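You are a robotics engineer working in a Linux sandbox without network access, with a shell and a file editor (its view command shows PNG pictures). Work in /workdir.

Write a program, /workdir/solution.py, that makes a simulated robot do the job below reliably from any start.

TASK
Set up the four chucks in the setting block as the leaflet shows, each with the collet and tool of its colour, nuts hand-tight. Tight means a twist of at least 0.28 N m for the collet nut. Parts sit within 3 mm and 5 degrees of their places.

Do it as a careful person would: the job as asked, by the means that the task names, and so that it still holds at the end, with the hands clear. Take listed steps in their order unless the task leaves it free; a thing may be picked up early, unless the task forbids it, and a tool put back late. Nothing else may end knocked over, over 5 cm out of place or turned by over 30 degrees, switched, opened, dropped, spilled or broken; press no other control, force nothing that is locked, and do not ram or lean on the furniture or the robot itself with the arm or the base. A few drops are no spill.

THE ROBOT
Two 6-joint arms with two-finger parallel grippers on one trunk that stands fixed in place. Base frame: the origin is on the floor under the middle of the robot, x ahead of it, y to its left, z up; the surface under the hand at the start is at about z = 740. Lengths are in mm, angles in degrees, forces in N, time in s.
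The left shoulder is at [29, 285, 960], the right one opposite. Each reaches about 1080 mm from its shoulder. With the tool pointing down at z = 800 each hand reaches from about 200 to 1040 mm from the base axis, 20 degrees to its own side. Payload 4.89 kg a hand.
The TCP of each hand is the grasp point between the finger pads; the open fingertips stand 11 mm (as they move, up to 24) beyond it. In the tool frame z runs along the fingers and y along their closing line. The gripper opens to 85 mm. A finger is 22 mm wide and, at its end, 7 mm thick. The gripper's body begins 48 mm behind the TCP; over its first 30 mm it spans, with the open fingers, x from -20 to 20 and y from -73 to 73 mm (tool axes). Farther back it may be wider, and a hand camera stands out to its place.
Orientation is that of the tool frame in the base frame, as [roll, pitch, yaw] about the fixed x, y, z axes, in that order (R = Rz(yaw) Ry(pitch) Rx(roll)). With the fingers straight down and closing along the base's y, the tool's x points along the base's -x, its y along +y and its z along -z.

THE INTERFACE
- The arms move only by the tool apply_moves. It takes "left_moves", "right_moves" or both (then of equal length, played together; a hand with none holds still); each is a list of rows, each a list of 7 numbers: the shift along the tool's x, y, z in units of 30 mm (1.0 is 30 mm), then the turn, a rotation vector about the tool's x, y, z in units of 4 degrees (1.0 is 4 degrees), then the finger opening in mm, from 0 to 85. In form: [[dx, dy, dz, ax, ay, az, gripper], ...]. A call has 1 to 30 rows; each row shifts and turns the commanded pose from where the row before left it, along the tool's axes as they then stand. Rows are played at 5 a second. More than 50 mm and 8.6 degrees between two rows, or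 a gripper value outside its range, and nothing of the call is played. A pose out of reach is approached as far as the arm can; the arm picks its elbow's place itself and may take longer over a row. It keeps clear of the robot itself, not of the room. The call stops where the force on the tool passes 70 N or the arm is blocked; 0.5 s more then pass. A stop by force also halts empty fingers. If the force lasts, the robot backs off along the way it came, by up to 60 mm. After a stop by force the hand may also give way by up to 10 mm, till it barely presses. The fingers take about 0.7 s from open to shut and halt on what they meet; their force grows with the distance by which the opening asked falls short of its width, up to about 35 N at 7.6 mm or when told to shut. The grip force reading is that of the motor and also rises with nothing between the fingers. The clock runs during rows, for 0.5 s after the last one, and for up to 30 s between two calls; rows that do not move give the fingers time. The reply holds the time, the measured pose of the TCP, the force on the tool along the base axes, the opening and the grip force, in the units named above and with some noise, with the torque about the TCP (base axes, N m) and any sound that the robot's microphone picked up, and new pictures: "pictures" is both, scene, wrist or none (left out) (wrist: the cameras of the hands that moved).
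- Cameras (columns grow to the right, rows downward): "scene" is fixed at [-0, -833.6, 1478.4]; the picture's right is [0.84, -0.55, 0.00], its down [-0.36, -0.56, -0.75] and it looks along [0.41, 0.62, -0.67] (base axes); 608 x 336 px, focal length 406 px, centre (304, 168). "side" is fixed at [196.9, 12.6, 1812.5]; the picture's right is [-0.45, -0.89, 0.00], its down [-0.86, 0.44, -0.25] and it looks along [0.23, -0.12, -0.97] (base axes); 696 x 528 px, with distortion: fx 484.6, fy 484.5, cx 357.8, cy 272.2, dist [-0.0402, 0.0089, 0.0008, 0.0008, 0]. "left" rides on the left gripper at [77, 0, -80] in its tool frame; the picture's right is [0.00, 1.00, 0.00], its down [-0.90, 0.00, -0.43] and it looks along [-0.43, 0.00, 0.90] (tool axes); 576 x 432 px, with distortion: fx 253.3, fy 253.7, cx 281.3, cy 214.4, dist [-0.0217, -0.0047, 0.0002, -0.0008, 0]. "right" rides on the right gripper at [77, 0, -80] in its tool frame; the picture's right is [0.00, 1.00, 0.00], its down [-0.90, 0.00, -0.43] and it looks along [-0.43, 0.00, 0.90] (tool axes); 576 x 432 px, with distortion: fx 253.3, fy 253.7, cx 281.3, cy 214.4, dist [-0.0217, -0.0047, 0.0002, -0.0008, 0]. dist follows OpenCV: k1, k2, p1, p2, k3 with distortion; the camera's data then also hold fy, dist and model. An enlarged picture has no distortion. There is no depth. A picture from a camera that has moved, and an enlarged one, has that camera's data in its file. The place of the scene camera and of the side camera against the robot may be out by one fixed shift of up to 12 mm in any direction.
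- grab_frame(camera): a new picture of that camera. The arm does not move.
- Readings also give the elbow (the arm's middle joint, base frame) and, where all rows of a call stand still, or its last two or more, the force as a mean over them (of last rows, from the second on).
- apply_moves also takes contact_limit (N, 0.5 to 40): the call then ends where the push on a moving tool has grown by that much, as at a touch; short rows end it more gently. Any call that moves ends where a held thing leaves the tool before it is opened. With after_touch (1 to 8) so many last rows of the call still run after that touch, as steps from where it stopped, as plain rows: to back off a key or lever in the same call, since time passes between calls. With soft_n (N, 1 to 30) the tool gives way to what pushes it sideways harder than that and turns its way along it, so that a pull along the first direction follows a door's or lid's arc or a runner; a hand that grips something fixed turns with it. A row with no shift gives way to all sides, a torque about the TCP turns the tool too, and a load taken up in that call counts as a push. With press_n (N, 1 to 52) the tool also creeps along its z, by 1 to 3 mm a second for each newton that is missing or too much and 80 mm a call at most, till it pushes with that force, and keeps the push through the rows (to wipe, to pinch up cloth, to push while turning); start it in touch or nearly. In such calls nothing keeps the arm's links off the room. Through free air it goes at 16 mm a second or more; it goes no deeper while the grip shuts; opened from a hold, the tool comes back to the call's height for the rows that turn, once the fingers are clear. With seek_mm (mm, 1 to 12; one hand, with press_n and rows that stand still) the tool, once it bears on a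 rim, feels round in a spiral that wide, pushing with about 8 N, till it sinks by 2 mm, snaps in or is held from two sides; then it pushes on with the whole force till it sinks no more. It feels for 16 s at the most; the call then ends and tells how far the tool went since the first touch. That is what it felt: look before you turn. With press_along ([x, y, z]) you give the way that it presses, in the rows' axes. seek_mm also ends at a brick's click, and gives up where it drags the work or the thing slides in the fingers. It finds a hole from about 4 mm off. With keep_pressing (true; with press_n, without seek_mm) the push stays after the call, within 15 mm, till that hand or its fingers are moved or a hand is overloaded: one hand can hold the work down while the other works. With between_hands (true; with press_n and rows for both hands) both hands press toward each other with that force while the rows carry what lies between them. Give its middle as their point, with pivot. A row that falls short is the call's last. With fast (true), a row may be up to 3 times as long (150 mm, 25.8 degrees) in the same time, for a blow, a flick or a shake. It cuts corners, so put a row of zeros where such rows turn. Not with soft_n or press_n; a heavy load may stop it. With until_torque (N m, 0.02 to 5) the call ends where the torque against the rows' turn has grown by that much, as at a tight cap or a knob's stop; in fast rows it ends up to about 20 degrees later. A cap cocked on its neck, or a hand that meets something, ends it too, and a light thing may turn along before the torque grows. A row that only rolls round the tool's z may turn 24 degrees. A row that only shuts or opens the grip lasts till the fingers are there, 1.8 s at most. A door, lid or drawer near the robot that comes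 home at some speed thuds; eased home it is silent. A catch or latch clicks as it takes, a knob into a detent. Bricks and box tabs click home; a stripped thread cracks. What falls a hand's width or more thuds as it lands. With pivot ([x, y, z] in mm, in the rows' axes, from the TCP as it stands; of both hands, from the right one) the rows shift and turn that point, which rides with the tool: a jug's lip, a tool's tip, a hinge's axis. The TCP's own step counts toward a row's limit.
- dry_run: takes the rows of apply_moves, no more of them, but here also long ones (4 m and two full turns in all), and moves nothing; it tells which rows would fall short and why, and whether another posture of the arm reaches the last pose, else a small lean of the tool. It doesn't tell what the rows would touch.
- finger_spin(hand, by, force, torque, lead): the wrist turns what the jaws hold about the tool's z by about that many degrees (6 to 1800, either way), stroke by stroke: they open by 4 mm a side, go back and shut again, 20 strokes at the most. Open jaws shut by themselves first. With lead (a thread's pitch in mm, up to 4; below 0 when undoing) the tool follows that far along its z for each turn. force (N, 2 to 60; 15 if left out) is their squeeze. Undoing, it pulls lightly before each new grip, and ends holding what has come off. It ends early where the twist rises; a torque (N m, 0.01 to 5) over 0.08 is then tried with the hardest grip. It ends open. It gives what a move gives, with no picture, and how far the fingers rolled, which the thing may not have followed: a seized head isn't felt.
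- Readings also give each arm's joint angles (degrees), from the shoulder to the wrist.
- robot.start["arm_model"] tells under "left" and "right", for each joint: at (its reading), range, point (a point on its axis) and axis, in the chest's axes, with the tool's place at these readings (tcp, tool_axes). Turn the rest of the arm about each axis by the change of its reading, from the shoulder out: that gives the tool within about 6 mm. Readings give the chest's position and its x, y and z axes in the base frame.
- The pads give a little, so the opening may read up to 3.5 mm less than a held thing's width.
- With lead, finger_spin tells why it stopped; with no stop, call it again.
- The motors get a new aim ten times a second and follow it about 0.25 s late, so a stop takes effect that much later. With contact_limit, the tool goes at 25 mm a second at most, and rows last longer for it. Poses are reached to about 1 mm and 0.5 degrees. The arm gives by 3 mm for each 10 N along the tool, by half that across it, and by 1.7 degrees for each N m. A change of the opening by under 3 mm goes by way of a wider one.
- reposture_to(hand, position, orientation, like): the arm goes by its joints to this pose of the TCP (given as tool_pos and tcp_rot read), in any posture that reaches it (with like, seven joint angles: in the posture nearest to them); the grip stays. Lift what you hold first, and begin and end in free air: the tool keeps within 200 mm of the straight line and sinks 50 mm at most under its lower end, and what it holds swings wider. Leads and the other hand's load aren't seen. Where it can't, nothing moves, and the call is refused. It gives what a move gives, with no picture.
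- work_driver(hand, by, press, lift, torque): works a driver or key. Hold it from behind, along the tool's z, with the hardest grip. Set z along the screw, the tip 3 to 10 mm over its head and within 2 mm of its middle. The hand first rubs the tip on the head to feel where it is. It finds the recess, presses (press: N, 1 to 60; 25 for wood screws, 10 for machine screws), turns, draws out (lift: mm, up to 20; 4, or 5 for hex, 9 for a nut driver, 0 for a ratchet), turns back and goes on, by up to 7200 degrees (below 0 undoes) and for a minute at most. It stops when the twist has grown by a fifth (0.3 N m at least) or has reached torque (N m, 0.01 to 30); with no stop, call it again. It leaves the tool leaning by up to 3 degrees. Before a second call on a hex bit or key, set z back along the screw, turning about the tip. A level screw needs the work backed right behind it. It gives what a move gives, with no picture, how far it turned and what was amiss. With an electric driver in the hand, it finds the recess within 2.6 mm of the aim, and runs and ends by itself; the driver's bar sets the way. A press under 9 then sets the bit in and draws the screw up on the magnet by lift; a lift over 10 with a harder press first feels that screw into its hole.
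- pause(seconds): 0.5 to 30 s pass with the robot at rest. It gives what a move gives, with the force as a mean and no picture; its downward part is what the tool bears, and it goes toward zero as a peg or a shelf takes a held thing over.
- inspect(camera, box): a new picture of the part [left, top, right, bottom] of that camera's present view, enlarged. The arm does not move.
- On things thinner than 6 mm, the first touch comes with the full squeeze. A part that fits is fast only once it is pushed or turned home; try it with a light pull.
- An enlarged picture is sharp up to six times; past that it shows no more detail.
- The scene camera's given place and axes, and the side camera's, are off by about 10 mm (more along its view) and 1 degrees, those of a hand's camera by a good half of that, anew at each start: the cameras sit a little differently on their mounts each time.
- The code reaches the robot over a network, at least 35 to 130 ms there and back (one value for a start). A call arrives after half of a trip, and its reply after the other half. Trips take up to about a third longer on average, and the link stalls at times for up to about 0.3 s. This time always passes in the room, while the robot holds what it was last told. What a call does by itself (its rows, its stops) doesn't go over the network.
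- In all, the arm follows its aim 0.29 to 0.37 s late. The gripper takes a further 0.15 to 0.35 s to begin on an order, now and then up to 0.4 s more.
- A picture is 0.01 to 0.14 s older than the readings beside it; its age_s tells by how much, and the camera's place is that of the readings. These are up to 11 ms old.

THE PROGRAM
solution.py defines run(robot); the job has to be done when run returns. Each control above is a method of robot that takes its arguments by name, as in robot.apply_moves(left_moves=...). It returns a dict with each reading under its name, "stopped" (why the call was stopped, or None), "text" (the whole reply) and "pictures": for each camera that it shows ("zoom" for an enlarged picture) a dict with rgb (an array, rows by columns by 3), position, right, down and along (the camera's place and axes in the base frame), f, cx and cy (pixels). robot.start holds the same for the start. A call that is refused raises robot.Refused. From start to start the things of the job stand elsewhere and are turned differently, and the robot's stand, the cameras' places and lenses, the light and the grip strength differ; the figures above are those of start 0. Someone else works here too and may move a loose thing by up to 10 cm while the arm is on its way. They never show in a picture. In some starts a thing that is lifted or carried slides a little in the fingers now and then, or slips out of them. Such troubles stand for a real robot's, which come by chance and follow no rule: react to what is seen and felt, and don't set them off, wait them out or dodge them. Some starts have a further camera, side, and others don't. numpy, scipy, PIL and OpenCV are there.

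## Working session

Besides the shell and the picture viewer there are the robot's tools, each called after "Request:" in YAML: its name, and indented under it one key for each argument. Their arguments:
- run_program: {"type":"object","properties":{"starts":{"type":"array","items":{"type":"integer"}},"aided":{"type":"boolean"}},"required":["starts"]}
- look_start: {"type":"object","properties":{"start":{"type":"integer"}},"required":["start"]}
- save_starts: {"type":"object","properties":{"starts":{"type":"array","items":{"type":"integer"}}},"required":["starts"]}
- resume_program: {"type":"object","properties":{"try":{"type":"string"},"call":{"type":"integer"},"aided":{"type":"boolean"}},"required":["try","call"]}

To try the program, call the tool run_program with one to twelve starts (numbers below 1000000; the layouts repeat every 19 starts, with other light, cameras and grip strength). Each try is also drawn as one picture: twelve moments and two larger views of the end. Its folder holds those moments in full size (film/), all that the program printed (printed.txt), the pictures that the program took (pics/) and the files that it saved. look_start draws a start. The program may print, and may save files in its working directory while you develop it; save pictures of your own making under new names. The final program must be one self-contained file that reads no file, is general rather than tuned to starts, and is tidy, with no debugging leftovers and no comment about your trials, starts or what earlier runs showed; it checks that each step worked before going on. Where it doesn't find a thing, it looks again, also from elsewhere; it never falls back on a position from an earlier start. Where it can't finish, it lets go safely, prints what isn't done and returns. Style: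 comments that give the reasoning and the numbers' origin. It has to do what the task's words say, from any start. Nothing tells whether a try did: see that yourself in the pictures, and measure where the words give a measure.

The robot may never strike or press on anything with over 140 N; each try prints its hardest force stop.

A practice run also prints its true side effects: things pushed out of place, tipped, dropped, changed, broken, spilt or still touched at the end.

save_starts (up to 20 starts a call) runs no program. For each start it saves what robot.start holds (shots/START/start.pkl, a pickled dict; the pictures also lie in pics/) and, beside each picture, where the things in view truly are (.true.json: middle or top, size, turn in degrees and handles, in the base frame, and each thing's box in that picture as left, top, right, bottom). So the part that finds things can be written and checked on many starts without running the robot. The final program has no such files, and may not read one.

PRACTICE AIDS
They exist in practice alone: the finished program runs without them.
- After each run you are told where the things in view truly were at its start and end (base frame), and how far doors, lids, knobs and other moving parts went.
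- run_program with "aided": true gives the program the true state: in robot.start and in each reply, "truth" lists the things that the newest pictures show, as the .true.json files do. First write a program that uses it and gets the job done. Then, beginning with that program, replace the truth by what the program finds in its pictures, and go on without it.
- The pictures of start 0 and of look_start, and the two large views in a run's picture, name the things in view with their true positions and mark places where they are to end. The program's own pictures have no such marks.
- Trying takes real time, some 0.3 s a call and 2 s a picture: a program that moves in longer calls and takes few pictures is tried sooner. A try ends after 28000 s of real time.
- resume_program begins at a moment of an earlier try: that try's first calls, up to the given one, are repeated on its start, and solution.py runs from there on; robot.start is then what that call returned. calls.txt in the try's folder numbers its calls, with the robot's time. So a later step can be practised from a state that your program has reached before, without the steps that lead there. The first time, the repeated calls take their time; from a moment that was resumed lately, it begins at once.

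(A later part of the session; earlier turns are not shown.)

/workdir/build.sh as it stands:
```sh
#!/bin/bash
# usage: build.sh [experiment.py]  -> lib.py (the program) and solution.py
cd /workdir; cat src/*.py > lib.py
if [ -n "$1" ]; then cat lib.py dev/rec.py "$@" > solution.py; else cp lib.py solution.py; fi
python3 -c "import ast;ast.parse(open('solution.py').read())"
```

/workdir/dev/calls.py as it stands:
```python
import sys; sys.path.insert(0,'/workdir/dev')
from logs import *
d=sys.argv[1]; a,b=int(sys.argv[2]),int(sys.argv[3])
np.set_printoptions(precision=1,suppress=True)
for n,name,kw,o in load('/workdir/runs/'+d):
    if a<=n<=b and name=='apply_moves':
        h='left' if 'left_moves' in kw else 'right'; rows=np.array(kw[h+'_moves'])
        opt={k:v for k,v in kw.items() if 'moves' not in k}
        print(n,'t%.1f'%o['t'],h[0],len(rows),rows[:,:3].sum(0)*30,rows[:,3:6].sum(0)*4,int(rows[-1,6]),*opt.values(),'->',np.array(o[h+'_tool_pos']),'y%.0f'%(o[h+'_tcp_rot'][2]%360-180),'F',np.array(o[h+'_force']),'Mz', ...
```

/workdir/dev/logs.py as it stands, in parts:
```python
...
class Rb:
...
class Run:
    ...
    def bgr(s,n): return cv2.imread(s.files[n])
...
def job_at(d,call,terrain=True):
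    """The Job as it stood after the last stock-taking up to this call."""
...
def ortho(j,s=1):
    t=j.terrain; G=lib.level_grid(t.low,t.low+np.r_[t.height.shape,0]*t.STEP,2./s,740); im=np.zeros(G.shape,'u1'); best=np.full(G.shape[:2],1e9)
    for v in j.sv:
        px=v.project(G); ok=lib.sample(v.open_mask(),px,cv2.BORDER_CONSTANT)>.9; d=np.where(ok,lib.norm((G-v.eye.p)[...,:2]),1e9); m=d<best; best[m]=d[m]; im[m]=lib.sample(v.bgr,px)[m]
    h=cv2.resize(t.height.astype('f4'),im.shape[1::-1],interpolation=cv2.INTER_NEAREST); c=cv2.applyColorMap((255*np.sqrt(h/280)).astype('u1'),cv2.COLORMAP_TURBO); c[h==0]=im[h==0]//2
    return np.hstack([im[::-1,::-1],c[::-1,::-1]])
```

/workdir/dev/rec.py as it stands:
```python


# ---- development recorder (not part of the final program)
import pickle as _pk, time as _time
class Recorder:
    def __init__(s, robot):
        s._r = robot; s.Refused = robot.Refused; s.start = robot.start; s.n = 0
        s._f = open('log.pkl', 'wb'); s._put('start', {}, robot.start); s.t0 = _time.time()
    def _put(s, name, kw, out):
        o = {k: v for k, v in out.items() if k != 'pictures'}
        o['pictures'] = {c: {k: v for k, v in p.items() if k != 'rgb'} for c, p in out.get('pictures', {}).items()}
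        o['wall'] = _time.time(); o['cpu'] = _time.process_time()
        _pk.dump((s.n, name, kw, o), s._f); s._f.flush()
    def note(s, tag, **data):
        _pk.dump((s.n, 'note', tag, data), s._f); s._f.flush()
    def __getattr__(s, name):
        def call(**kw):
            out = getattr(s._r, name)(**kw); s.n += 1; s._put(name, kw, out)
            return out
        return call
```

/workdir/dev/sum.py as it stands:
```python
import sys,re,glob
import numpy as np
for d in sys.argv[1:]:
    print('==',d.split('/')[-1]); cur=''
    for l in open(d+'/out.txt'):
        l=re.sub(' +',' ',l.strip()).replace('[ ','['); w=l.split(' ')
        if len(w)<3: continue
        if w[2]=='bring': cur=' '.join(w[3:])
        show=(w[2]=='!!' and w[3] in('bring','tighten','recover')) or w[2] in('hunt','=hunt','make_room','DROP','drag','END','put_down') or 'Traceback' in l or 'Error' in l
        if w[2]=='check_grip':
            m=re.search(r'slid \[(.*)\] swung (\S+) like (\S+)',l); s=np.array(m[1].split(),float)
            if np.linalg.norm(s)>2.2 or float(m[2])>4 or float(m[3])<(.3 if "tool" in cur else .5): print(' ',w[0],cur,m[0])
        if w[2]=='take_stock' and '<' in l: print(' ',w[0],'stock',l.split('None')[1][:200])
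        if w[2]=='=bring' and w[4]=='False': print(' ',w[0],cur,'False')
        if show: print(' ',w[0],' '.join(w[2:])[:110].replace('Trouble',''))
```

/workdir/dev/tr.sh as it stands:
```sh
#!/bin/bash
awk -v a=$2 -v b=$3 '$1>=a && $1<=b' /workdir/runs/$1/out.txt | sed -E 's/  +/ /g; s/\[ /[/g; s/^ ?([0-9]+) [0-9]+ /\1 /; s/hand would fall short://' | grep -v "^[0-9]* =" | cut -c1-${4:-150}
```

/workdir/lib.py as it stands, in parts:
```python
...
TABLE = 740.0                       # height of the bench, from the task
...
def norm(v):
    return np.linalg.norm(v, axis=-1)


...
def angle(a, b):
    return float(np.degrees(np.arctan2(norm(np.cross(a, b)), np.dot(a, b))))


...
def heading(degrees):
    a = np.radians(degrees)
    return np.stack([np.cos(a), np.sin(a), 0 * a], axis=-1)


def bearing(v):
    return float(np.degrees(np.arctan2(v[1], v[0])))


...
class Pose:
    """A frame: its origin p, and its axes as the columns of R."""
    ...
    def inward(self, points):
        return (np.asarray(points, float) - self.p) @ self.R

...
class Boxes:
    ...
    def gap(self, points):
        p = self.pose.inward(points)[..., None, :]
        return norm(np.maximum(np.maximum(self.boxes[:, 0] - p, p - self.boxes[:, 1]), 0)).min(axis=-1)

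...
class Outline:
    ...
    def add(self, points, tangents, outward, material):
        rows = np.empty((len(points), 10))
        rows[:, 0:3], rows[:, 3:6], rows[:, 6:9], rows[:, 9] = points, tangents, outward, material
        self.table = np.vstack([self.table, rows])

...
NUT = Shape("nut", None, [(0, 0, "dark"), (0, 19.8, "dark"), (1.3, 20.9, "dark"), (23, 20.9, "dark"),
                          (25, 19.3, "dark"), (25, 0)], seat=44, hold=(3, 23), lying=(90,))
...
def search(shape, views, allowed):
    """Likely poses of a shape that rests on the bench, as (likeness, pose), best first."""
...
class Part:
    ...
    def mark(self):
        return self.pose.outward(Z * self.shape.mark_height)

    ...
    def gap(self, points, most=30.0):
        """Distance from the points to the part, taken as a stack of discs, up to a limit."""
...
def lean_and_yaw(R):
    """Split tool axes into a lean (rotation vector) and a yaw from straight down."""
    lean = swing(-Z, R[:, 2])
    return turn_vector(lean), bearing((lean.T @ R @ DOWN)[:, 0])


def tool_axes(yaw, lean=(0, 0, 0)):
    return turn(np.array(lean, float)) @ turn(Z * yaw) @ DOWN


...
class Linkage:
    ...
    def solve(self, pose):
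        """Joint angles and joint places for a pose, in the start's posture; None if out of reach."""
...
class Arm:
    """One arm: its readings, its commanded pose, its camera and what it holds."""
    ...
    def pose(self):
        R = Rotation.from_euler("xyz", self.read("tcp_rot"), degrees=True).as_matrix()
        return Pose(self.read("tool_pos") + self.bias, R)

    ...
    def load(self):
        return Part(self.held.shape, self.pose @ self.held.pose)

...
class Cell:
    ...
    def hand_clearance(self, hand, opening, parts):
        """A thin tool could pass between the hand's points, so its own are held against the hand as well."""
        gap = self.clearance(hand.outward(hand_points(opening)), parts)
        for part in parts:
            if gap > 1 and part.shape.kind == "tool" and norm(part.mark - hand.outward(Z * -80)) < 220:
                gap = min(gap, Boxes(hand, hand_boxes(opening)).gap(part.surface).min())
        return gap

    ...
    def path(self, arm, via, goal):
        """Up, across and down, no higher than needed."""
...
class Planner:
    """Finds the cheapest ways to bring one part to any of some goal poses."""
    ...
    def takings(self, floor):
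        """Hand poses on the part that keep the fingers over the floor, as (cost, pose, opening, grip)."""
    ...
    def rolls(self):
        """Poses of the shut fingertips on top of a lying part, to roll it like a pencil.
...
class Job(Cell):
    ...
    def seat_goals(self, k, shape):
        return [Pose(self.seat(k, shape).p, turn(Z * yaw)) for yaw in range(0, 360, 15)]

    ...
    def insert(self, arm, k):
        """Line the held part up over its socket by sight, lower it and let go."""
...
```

```bash
cd /workdir && ./build.sh && cat > /tmp/a.py <<'E'
import sys;sys.path.insert(0,'dev')
from logs import *
from lib import *
r,j=job_at('019_start250',1500)
p=[p for p in j.loose if p.shape is NUT]; b=j.block.pose
for q in p: print(q.pose.p,b.inward(q.pose.p),q.pose.axis,j.terrain.gap(q.surface).min())
p=min(p,key=lambda q:norm(q.mark[:2]-(423,-68)))
print([len(s) for s in j.stacks], b.p, bearing(b.R[:,0]))
P=Planner(j,p,j.seat_goals(1,NUT))
f=lambda x:'l%.0f@%.0f y%.0f'%(angle(x.axis,-Z),bearing(-x.axis),lean_and_yaw(x.R)[1])
T=list(P.takings(TABLE))
G=sorted([(j.hand_clearance(t[1],t[2],P.others),f(t[1]),t[2],t[0]) for t in T],reverse=True)[:8]
print(len(T),G)
im=ortho(j,1); cv2.imwrite('v/p.png',im)
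E
python3 /tmp/a.py; dev/tr.sh 019_start250 1190 1345 170 | grep -v "^[0-9]* fit" | head -50
```

```text
[529.16 170.92 739.12] [ 50.03 391.   -72.71] [-0.  0.  1.] 75.52196502685547
[ 255.03 -171.97  740.42] [-224.9    48.74  -71.4 ] [-0.  0.  1.] 100.0
[423.27 -68.66 739.46] [-56.42 151.66 -72.37] [0. 0. 1.] 0.2785520175518741
[2, 2, 3, 2] [ 480.04 -220.19  811.82] 0.13162607264195877
336 [(np.float64(0.13746355156242984), 'l0@51 y135', 56, np.float64(inf)), (np.float64(0.044680594887438474), 'l15@-30 y-30', 49, np.float64(inf)), (np.float64(0.04164308672980255), 'l0@51 y-45', 56, np.float64(inf)), (np.float64(0.0), 'l45@90 y90', 56, np.float64(inf)), (np.float64(0.0), 'l45@90 y90', 49, np.float64(inf)), (np.float64(0.0), 'l45@90 y-90', 56, np.float64(inf)), (np.float64(0.0), 'l45@90 y-90', 49, np.float64(inf)), (np.float64(0.0), 'l45@75 y75', 56, np.float64(inf))]
1198 take_stock [32] -> None 7: cpu10
1198 bring 1 nut
1198 plans -> () cpu3
1198 make_room <nut [423. -68.3 739.7] t0.0@39> [24]
1198 plans -> () cpu3
1198 plans -> () cpu3
1198 plans -> () cpu2
1198 !! make_room Trouble("the nut lies out of the fingers' reach")
1198 !! bring Trouble("the nut lies out of the fingers' reach")
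1198 recover 1 nut
1202 height_over_seat right 1 nut -> inf 
1202 survey 
1270 take_stock [32] -> None 7: cpu8
1270 bring 3 nut
1270 plans -> () cpu2
1270 make_room <nut [422.8 -68.2 739.9] t0.0@10> [24]
1270 plans -> () cpu2
1270 plans -> () cpu3
1270 plans -> () cpu3
1270 !! make_room Trouble("the nut lies out of the fingers' reach")
1270 !! bring Trouble("the nut lies out of the fingers' reach")
1270 recover 3 nut
1274 height_over_seat right 3 nut -> inf 
1274 survey 
1342 take_stock [32] -> None 7: cpu8
1342 bring 3 nut
1342 plans -> () cpu2
1342 make_room <nut [423.2 -68.6 739.7] t0.1@19> [24]
1342 plans -> () cpu2
1342 plans -> () cpu2
1342 plans -> () cpu2
1342 !! make_room Trouble("the nut lies out of the fingers' reach")
1342 !! bring Trouble("the nut lies out of the fingers' reach")
1342 recover 3 nut
```

View /workdir/v/p.png

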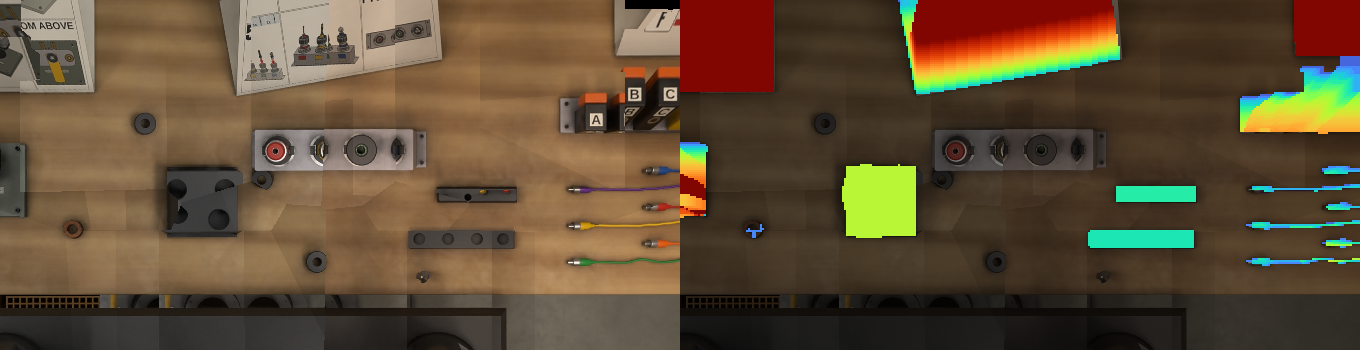

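```bash
cd /workdir && grep -n "objection" runs/019_start251/out.txt | sed -E 's/  +/ /g' | cut -c1-260 | sed -n '1,16p'; echo; python3 dev/sum.py runs/019_start256 | tail -42 | cut -c1-200
```

```text
435:1329 1709 objection right [ 406.5 -256.4 764.8] l55@165 y165 right hand would fall short: row 18 (row 18: the arm would meet the robot's body; short by 34.0 mm and 0.0 degrees; no clear posture reaches the last pose from here; it does with the tool turned 
436:1330 1709 objection right [ 406.5 -256.4 764.8] l55@165 y165 right hand would fall short: row 18 (row 18: the arm would meet the robot's body; short by 34.0 mm and 0.0 degrees; no clear posture reaches the last pose from here; it does with the tool turned 
437:1331 1709 objection right [ 406.5 -256.4 764.8] l55@165 y165 right hand would fall short: row 18 (row 18: the arm would meet the robot's body; short by 34.0 mm and 0.0 degrees; no clear posture reaches the last pose from here; it does with the tool turned 
438:1332 1709 objection right [ 406.5 -256.4 764.8] l55@165 y165 right hand would fall short: row 18 (row 18: the arm would meet the robot's body; short by 34.0 mm and 0.0 degrees; no clear posture reaches the last pose from here; it does with the tool turned 
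439:1335 1722 objection left [ 406.1 -259.7 764.8] l55@180 y-180 left hand would fall short: row 16, 17, 18, 20, 22 (row 16: the arm would meet the other arm; short by 17.0 mm and 5.0 degrees; no clear posture reaches the last pose from here; it does with the 
441:1338 1725 objection left [ 406.1 -259.7 764.8] l55@180 y-180 left hand would fall short: row 16, 17, 18, 20, 22 (row 16: the arm would meet the other arm; short by 16.0 mm and 5.0 degrees; no clear posture reaches the last pose from here; it does with the 
442:1339 1725 objection left [ 406.1 -259.7 764.8] l55@180 y-180 left hand would fall short: row 17, 18, 20, 21, 23 (row 17: the arm would meet the other arm; short by 28.0 mm and 8.0 degrees; no clear posture reaches the last pose from here; it does with the 
443:1342 1729 objection left [ 406.1 -259.7 764.8] l55@180 y-180 left hand would fall short: row 16, 17, 18, 20, 22 (row 16: the arm would meet the other arm; short by 17.0 mm and 5.0 degrees; no clear posture reaches the last pose from here; it does with the 
445:1345 1732 objection left [ 406.1 -259.7 764.8] l55@180 y-180 left hand would fall short: row 16, 17, 18, 20, 22 (row 16: the arm would meet the other arm; short by 16.0 mm and 5.0 degrees; no clear posture reaches the last pose from here; it does with the 
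446:1346 1732 objection left [ 406.1 -259.7 764.8] l55@180 y-180 left hand would fall short: row 17, 18, 20, 21, 23 (row 17: the arm would meet the other arm; short by 28.0 mm and 8.0 degrees; no clear posture reaches the last pose from here; it does with the 
447:1349 1735 objection left [ 406.5 -256.4 764.8] l55@165 y165 left hand would fall short: row 20, 24, 25 (row 20: the arm would meet the other arm; short by 6.0 mm and 3.0 degrees; no clear posture reaches the last pose from here; it does with the tool turne
449:1352 1739 objection left [ 406.5 -256.4 764.8] l55@165 y165 left hand would fall short: row 20, 25 (row 20: the arm would meet the other arm; short by 3.0 mm and 1.0 degrees; no clear posture reaches the last pose from here; it does with the tool turned by
450:1353 1739 objection left [ 406.5 -256.4 764.8] l55@165 y165 left hand would fall short: row 19, 24 (row 19: the arm would meet the other arm; short by 4.0 mm and 1.0 degrees; no clear posture reaches the last pose from here; it does with the tool turned by
523:1566 2000 objection right [ 407.7 -257.3 764.6] l55@165 y165 right hand would fall short: row 18 (row 18: the arm would meet the robot's body; short by 33.0 mm and 0.0 degrees; no clear posture reaches the last pose from here; it does with the tool turned 
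524:1567 2000 objection right [ 407.7 -257.3 764.6] l55@165 y165 right hand would fall short: row 18 (row 18: the arm would meet the robot's body; short by 34.0 mm and 0.0 degrees; no clear posture reaches the last pose from here; it does with the tool turned 
525:1568 2000 objection right [ 407.7 -257.3 764.6] l55@165 y165 right hand would fall short: row 18 (row 18: the arm would meet the robot's body; short by 33.0 mm and 0.0 degrees; no clear posture reaches the last pose from here; it does with the tool turned 

  952 !! bring ('dev drop of yellow tool')
  1026 stock  3: <yellow tool [441.1 -32.7 747.8] t90.8@108> cpu4
  1036 DROP <green tool [529.1 -110.5 896. ] t0.2@-68> 12 13
  1038 !! bring ('dev drop of green tool')
  1112 hunt green tool [32]
  1139 =hunt -> True cpu19
  1139 stock  3: <yellow tool [441.2 -32.5 744.5] t88.2@108> <green tool [504.1 -166.8 780.3] t88.8@92> cpu25
  1214 make_room <green tool [504. -166.8 779.5] t88.2@91> [24]
  1214 drag <green tool [504. -166.8 779.5] t88.2@91>
  1214 !! bring ("the green tool lies out of the fingers' reach")
  1287 stock  1: <green tool [573.1 -249.1 752.2] l86@-90 y90> cpu3
  1296 make_room <green tool [574.3 -250. 747.2] t89.0@91> [24]
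  1296 drag <green tool [574.3 -250. 747.2] t89.0@91>
  1296 !! bring ("the green tool lies out of the fingers' reach")
  1368 stock  1: <green tool [574.2 -155.2 754.5] l84@87 y-92> cpu3
  1377 make_room <green tool [574.2 -250. 747.3] t88.7@92> [24]
  1377 drag <green tool [574.2 -250. 747.3] t88.7@92>
  1377 !! bring ("the green tool lies out of the fingers' reach")
  1449 stock  1: <green tool [568.9 -248.6 746.5] t88.0@86> cpu3
  1458 make_room <green tool [574.2 -249.9 747.4] t88.7@91> [24]
  1458 drag <green tool [574.2 -249.9 747.4] t88.7@91>
  1458 !! bring ("the green tool lies out of the fingers' reach")
  1530 stock  1: <green tool [573. -249. 753.9] l85@-91 y89> cpu3
  1539 !! bring ('the green tool is not where it seemed to be')
  1611 hunt green tool [32]
  1620 =hunt -> True cpu12
  1620 stock  1: <green tool [574.3 -250.1 747.1] t88.6@91> cpu17
  1629 make_room <green tool [574.2 -249.7 747.5] t89.1@91> [24]
  1629 drag <green tool [574.2 -249.7 747.5] t89.1@91>
  1629 !! bring ("the green tool lies out of the fingers' reach")
  1701 stock  1: <green tool [568.9 -154.8 754.5] l82@95 y-85> cpu3
  1710 make_room <green tool [574.1 -249.9 747.5] t89.2@91> [24]
  1710 drag <green tool [574.1 -249.9 747.5] t89.2@91>
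  1710 !! bring ("the green tool lies out of the fingers' reach")
  1782 stock  1: <green tool [573.4 -155. 756.2] l80@90 y-90> cpu2
  1791 make_room <green tool [570.1 -156.2 757.4] l80@94 y-87> [24]
  1791 drag <green tool [570.1 -156.2 757.4] l80@94 y-87>
  1791 !! bring ("the green tool lies out of the fingers' reach")
  1863 hunt green tool [32]
  1872 =hunt -> True cpu13
  1872 stock  1: <green tool [574.1 -249.7 747.1] t88.2@91> cpu18
  1973 END cpu 342 wall 4122
```

```bash
cd /workdir && python3 dev/sum.py runs/019_start258 | tail -32 | cut -c1-200; grep -n "stopped on its way" runs/019_start248/out.txt | head -3; python3 dev/sum.py runs/019_start255 | tail -14 | cut -c1-200
```

```text
  1422 drag <blue tool [482.4 -160.6 745.9] t86.4@94>
  1431 3 blue tool False
  1504 stock  1: <blue tool [487. -160.3 744.4] t85.0@97> cpu2
  1513 make_room <blue tool [482.4 -161.5 745.7] t86.5@92> [24]
  1513 drag <blue tool [482.4 -161.5 745.7] t86.5@92>
  1521 3 blue tool False
  1594 stock  1: <blue tool [486. -162.2 744.8] t85.5@95> cpu3
  1603 make_room <blue tool [483.4 -162.3 745.6] t86.2@93> [24]
  1603 drag <blue tool [483.4 -162.3 745.6] t86.2@93>
  1611 3 blue tool False
  1684 stock  1: <blue tool [485.7 -163.8 745.9] t86.3@94> cpu3
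  1693 make_room <blue tool [482.3 -164.2 745.8] t86.3@90> [24]
  1693 drag <blue tool [482.3 -164.2 745.8] t86.3@90>
  1701 3 blue tool False
  1774 stock  1: <blue tool [486.3 -163.6 744.1] t84.2@93> cpu3
  1783 make_room <blue tool [483. -164.5 745.4] t86.0@90> [24]
  1783 drag <blue tool [483. -164.5 745.4] t86.0@90>
  1791 3 blue tool False
  1864 stock  1: <blue tool [483.3 -164.2 743.7] t84.2@91> cpu3
  1873 make_room <blue tool [482.7 -164.5 745.4] t86.1@90> [24]
  1873 drag <blue tool [482.7 -164.5 745.4] t86.1@90>
  1883 3 blue tool False
  1956 stock  1: <blue tool [486. -163.7 745.3] t85.9@93> cpu3
  1965 make_room <blue tool [482.5 -164.5 745.4] t85.9@90> [24]
  1965 drag <blue tool [482.5 -164.5 745.4] t85.9@90>
  1974 3 blue tool False
  2047 stock  1: <blue tool [485.9 -164.1 746.9] t86.2@92> cpu3
  2056 make_room <blue tool [482.7 -164.6 745.6] t86.4@89> [24]
  2056 drag <blue tool [482.7 -164.6 745.6] t86.4@89>
  2065 3 blue tool False
  2138 stock  1: <blue tool [486.3 -71.4 745.9] t87.5@-94> cpu3
  2231 END cpu 383 wall 4563
157: 556  756   !! bring Trouble('the left arm was stopped on its way')
  1389 !! bring ('the yellow tool slipped out of the fingers')
  1467 hunt yellow tool [32]
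  1494 =hunt -> False cpu13
  1494 !! bring ('the yellow tool is nowhere to be seen')
  1568 hunt yellow tool [32]
  1577 =hunt -> True cpu10
  1577 stock  1: <yellow tool [404.8 -84.1 746.3] t89.6@91> cpu15
  1586 make_room <yellow tool [405. -84. 746.1] t89.6@91> [24]
  1597 put_down left
  1601 1 yellow tool False
  1678 hunt yellow tool [32]
  1696 =hunt -> True cpu12
  1696 stock  1: <yellow tool [347.7 -160.5 746.6] t90.1@120> cpu17
  1855 END cpu 296 wall 4025
```

```bash
cd /workdir && cat > /tmp/a.py <<'E'
import sys;sys.path.insert(0,'dev')
from logs import *
from lib import *
r,j=job_at('019_start256',1620)
p=j.loose[0]; b=j.block.pose
print(p.pose.p,b.inward(p.pose.p),p.pose.axis,j.terrain.gap(p.surface).min())
print([len(s) for s in j.stacks], b.p, bearing(b.R[:,0]))
P=Planner(j,p,j.seat_goals(2,p.shape))
f=lambda x:'l%.0f@%.0f y%.0f'%(angle(x.axis,-Z),bearing(-x.axis),lean_and_yaw(x.R)[1])
T=list(P.takings(TABLE))
G=sorted([(round(j.hand_clearance(t[1],t[2],P.others),1),f(t[1]),t[2],t[0]) for t in T],reverse=True)[:5]
print(len(T),G)
T=list(P.rolls())
G=sorted([(round(j.hand_clearance(t[1],t[2],P.others),1),f(t[1]),t[2],t[0],t[3]) for t in T],reverse=True,key=lambda x:x[0])[:5]
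print(len(T),G)
im=ortho(j,1); 
ps=np.hstack([cv2.resize(r.bgr(n)[::-1,::-1],(453,340)) for n in [k for k in r.files if 1620<k<=1629][:3]])
ps=cv2.resize(ps,(im.shape[1],340))
cv2.imwrite('v/p.png',np.vstack([im,ps]))
E
python3 /tmp/a.py; dev/tr.sh 019_start256 1620 1632 170; dev/tr.sh 019_start248 545 560 170; python3 dev/calls.py 019_start248 554 557 | cut -c1-600
```

```text
[ 574.31 -250.1   747.13] [  44.45 -180.08  -64.81] [-0.02  1.    0.02] 0.4985840220394948
[4, 4, 3, 4] [530.09 -69.96 811.93] -0.07290698758431044
80 [(np.float64(0.0), 'l60@91 y91', 30, np.float64(inf)), (np.float64(0.0), 'l60@91 y91', 23, np.float64(inf)), (np.float64(0.0), 'l60@-89 y-89', 30, np.float64(inf)), (np.float64(0.0), 'l60@-89 y-89', 23, np.float64(inf)), (np.float64(0.0), 'l50@91 y91', 30, np.float64(inf))]
704 [(np.float64(0.0), 'l0@-180 y1', 1, np.float64(inf), [array([33.99,  0.82,  0.  ])]), (np.float64(0.0), 'l0@-180 y1', 1, np.float64(inf), [array([25.49,  0.61,  0.  ])]), (np.float64(0.0), 'l0@-180 y1', 1, np.float64(inf), [array([17.  ,  0.41,  0.  ])]), (np.float64(0.0), 'l0@-180 y1', 1, np.float64(inf), [array([17.  ,  0.41,  0.  ])]), (np.float64(0.0), 'l10@1 y1', 1, np.float64(inf), [array([33.73,  0.81, -2.95])])]
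1620 fit green tool ([576.6 -250.5 740.9] t85.1@93, 0.47)
1620 orient green tool [573.7 -203. 742.3] (, , ) -> (0.82, [574.3 -250.1 747.2] t89.1@91) 
1620 fit green tool ([574.3 -250.1 747.1] t88.6@91, 0.62)
1620 take_stock [32] -> None 1: <green tool [574.3 -250.1 747.1] t88.6@91> cpu17
1620 bring 2 green tool
1620 examine <green tool [574.3 -250.1 747.1] t88.6@91>
1629 fit green tool ([574.2 -249.7 747.5] t89.0@91, 0.54)
1629 orient green tool [573.2 -203.3 748.3] (, , ) -> (0.81, [571.8 -155.3 750.3] l88@91 y-180) 
1629 fit green tool ([574.2 -249.7 747.5] t89.1@91, 0.54)
1629 plans -> () 
1629 make_room <green tool [574.2 -249.7 747.5] t89.1@91> [24]
1629 plans -> () 
1629 plans -> () 
1629 drag <green tool [574.2 -249.7 747.5] t89.1@91>
1629 roll <green tool [574.2 -249.7 747.5] t89.1@91>
1629 !! make_room Trouble("the green tool lies out of the fingers' reach")
1629 !! bring Trouble("the green tool lies out of the fingers' reach")
1629 recover 2 green tool
552 fit blue chuck ([362.9 -70.3 744.5] t75.0@-65, 0.73)
552 orient blue chuck [397.3 -146.5 767.8] (, , ) -> (0.75, [362.9 -70.3 744.4] t75.0@-65) cpu3
552 fit blue chuck ([362.9 -70.3 744.5] t75.0@-65, 0.73)
552 plans -> [6] cpu9
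556 !! bring Trouble('the left arm was stopped on its way')
556 recover 3 blue chuck
556 park left
554 t752.6 r 20 [ -21.6 -138.6 -235. ] [ -26.1  -10.2 -123.9] 85 -> [ 315.7 -305.4 1110.6] y55 F [-0.2  0.3  0.3] Mz 0.01 o 85.3 0.2  
556 t755.7 l 13 [-249.1 -173.2  316.3] [-23.4  38.8   8.3] 85 -> [ 402.5 -172.1  858. ] y-55 F [ 0.   0.1 -0.7] Mz 0.01 o 85.2 0.0  
```

View /workdir/v/p.png

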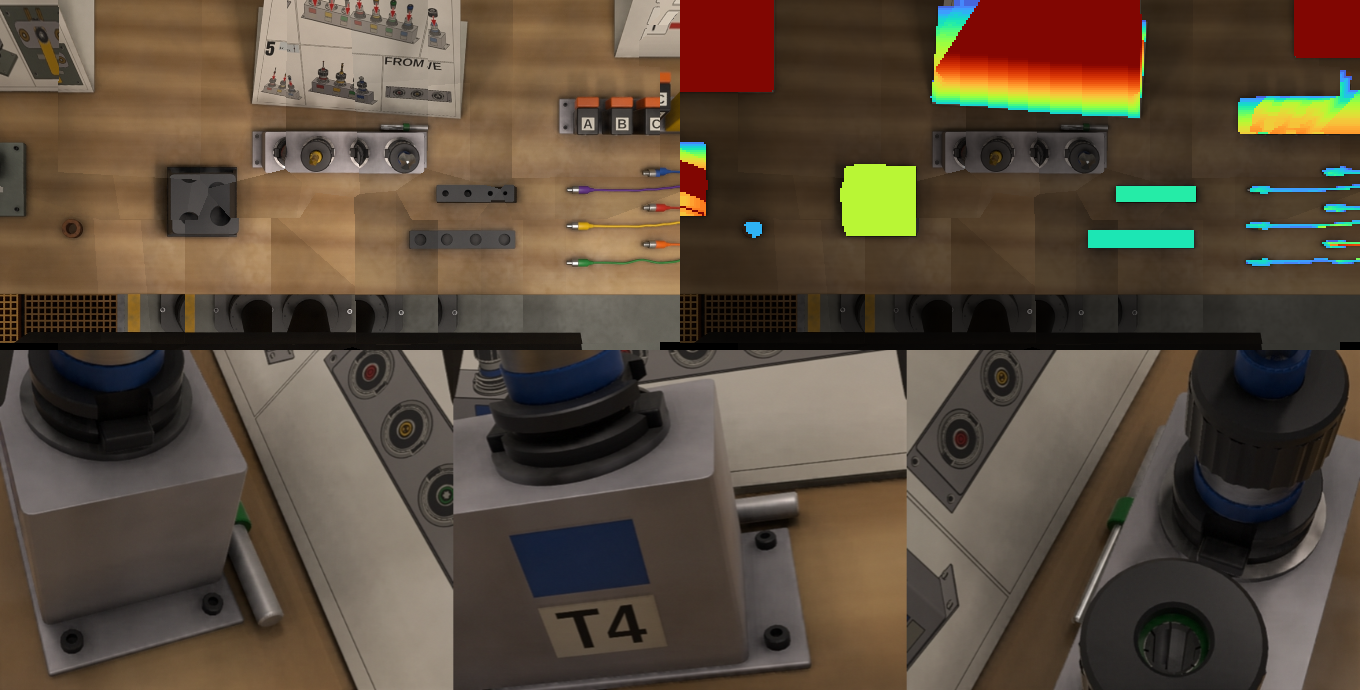

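```bash
cd /workdir && cat > /tmp/a.py <<'E'
import sys;sys.path.insert(0,'dev')
from logs import *
from lib import *
import re,glob
seen=set()
for d in sorted(glob.glob('runs/01[3-9]_*')):
    ls=[l for l in open(d+'/out.txt') if 'objection' in l and "robot's body" in l]
    if not ls: continue
    L=load(d); rb=Rb(); rb.start=L[0][3]; A={h:Arm(rb,h) for h in('left','right')}
    for l in ls:
        m=re.search(r'objection (\w+) \[(.*?)\] l(\S+)@(\S+) y(\S+) .*?short: (row [\d, ]+).*?short by (\S+)',l)
        if not m: continue
        p=np.array(m[2].split(),float); lean,at,yaw=map(float,m.group(3,4,5))
        key=(m[1],*(p/15).round(),round(lean/10),round(at/20))
        if key in seen: continue
        seen.add(key)
        pose=Pose(p,tool_axes(yaw,np.cross(Z,heading(at))*lean)); s=A[m[1]].linkage.solve(pose)
        if s: print(d[5:],m[1],p,lean,at,yaw,m[6][:20],m[7],'j',s[0].round(),'w',s[1][3].round(),s[1][4].round(),s[1][5].round())
E
python3 /tmp/a.py | cut -c1-250 | head -30; python3 - <<'E'
import sys;sys.path.insert(0,'/workdir/dev')
from logs import *
L=load('/workdir/runs/019_start248')
for n,name,kw,o in L:
    if n in(555,556) and name!='note': print(n,name,o.get('stopped'),o['text'][:500]); 
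E
```

```text
013_start200 right [ 221.9 -351.   931.5] 5.0 -110.0 70.0 row 18, 19  22.0 j [ -38.  -69.  150.   79.   85. -108.] w [  57. -409. 1175.] [ 136. -309. 1175.] [ 217. -363. 1073.]
013_start200 right [ 194.3 -311.7  931.5] 5.0 -180.0 0.0 row 1, 2, 3, 4, 5, 6 3.0 j [-15. -72. 151.  84.  89. -15.] w [  44. -409. 1164.] [  77. -286. 1164.] [ 182. -312. 1073.]
013_start200 right [ 221.1 -354.9  919.7] 5.0 -110.0 70.0 row 18, 19  25.0 j [ -40.  -70.  151.   80.   85. -110.] w [  56. -408. 1164.] [ 137. -310. 1164.] [ 217. -367. 1061.]
013_start200 right [ 193.6 -315.6  919.7] 5.0 -180.0 0.0 row 1, 2, 3, 4, 5, 6 5.0 j [-18. -74. 153.  84.  88. -18.] w [  39. -406. 1153.] [  78. -285. 1153.] [ 181. -316. 1061.]
013_start200 right [ 215.4 -302.6  923.8] 6.0 52.0 0.0 row 1, 2, 3, 4, 5, 6 2.0 j [  1. -47. 149.  98.  95.   1.] w [ 134. -412. 1171.] [ 131. -285. 1171.] [ 225. -291. 1065.]
014_start212 right [332.6 -75.  784.3] 57.0 -164.0 -32.0 row 15  25.0 j [ 48.  55. 146. 254. 117.  67.] w [ 192. -261.  837.] [  97. -177.  837.] [ 218. -108.  862.]
015_start229 right [ 309.7 -369.3  889.6] 5.0 110.0 -70.0 row 2, 3, 4, 5, 6, 7 5.0 j [-16. -32. 152. 123.  94.  54.] w [ 172. -444. 1126.] [ 206. -322. 1126.] [ 305. -358. 1031.]
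015_start229 left [199.8 395.4 950.9] 8.0 4.0 -70.0 row 16, 17, 18  4.0 j [ -43.  -62.  146.   77.   95. -113.] w [  74.  423. 1201.] [ 160.  330. 1201.] [ 220.  397. 1092.]
015_start229 left [172.4 356.  952.7] 6.0 -40.0 -0.0 row 1, 2, 3, 4, 5, 6 6.0 j [-29. -71. 146.  73.  96. -29.] w [  43.  402. 1197.] [ 104.  291. 1197.] [ 184.  346. 1094.]
015_start229 left [196.2 346.1 952.7] 16.0 -29.0 -0.0 row 1, 2, 3, 4, 5, 6 4.0 j [ -9. -47. 143.  83. 100.  -7.] w [ 139.  425. 1207.] [ 158.  299. 1207.] [ 230.  327. 1089.]
015_start229 left [176.5 326.5 948.1] 5.0 -110.0 70.0 row 6, 7, 8, 9, 10  3.0 j [-12. -71. 148.  80.  94.  58.] w [  45.  409. 1184.] [  72.  285. 1184.] [ 172.  315. 1090.]
015_start229 right [460.9  36.4 904.3] 50.0 -150.0 30.0 row 7, 8, 9, 10, 11, 13.0 j [ 39.  26. 129. 205.  97.   6.] w [ 329. -196.  984.] [250. -97. 984.] [367. -18. 996.]
015_start236 right [ 260.1 -417.3  892.8] 5.0 -180.0 0.0 row 4, 5, 6, 7, 8, 9 5.0 j [-47. -61. 157.  99.  86. -47.] w [  78. -429. 1128.] [ 172. -344. 1128.] [ 248. -417. 1034.]
015_start236 right [ 294.1 -402.9  773.1] 54.0 -107.0 -75.0 row 10, 11, 12  13.0 j [-77.  10. 160. 120.  66. -13.] w [  99. -556.  992.] [ 222. -528.  992.] [ 260. -513.  857.]
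015_start236 right [ 276.  -453.4  893.1] 5.0 -110.0 70.0 row 6, 7, 8  29.0 j [ -53.  -46.  153.  105.   86. -123.] w [ 107. -471. 1139.] [ 208. -394. 1139.] [ 272. -465. 1035.]
015_start236 right [ 302.6 -410.1  780.7] 20.0 -89.0 -89.0 row 15  19.0 j [-48.  -9. 161. 136.  77.  39.] w [ 145. -505. 1035.] [ 240. -421. 1035.] [ 303. -459.  914.]
015_start236 right [ 286.1 -377.4  771.4] 63.0 103.0 75.0 row 9  3.0 j [ 29.  32. 153. 157. 149. -29.] w [ 223. -321.  929.] [ 161. -210.  929.] [ 258. -254.  836.]
017_start233 right [ 458.8 -131.1  895.9] 80.0 -180.0 0.0 row 5, 6, 7, 8, 9, 1 32.0 j [ 37.  51. 136. 265. 126.   7.] w [ 280. -245.  840.] [ 203. -144.  840.] [ 319. -131.  921.]
017_start233 right [ 459.5 -125.6  895.9] 80.0 165.0 -15.0 row 5, 6, 7, 8, 9, 1 27.0 j [ 45.  50. 128. 249. 148.  17.] w [ 295. -177.  844.] [206. -87. 844.] [324. -90. 921.]
017_start233 right [457.5 -53.1 894.7] 80.0 -180.0 0.0 row 22  5.0 j [ 47.  50. 126. 252. 136.  11.] w [ 295. -158.  840.] [202. -72. 840.] [318. -53. 920.]
019_start248 left [ 217.5  405.8 1059.7] 5.0 110.0 -70.0 row 17, 18  5.0 j [ -65.  -65.  130.   61.   86. -135.] w [  53.  388. 1307.] [ 168.  335. 1307.] [ 213.  417. 1201.]
019_start248 right [456.8 -31.1 894.2] 80.0 -180.0 0.0 row 21  4.0 j [ 49.  51. 123. 249. 138.  11.] w [ 298. -134.  840.] [201. -51. 840.] [317. -31. 919.]
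019_start251 right [ 406.5 -256.4  764.8] 55.0 165.0 165.0 row 18  34.0 j [  24.   62.  151.  261.  121. -155.] w [ 205. -348.  829.] [ 154. -232.  829.] [ 294. -226.  846.]
019_start255 right [ 246.3 -515.7  922.4] 5.0 -180.0 0.0 row 8, 9, 10  5.0 j [-75. -57. 151.  96.  85. -75.] w [  76. -453. 1161.] [ 199. -419. 1161.] [ 234. -516. 1064.]
019_start257 right [458.4 -81.4 894.5] 80.0 -180.0 0.0 row 23  7.0 j [ 44.  50. 130. 256. 133.   9.] w [ 291. -190.  839.] [203. -98. 839.] [319. -81. 919.]
555 dry_run None every row is in reach
556 apply_moves None t: 755.7
left_tool_pos: [402.5, -172.1, 858.0]
left_tcp_rot: [155.9, -7.9, 125.0]
left_force: [0.0, 0.1, -0.7]
left_moment: [0.0, 0.03, 0.01]
left_opening: 85.2
left_grasp_force: 0.0
left_joint angles: [56.9, 40.4, 0.0, 78.8, 110.6, 113.9, 2.1]
left_elbow: [205.3, 186.2, 1283.9]
left hand out of reach, approached as far as the arm can: row 12 (row 12: the arm would meet the other arm; short by 32.0 mm and 0.0 degrees)
right_tool_pos: [315.5, -305.5, 1110.7]
right_tcp_rot: [179.9, 31.5, -125.1]
r
```

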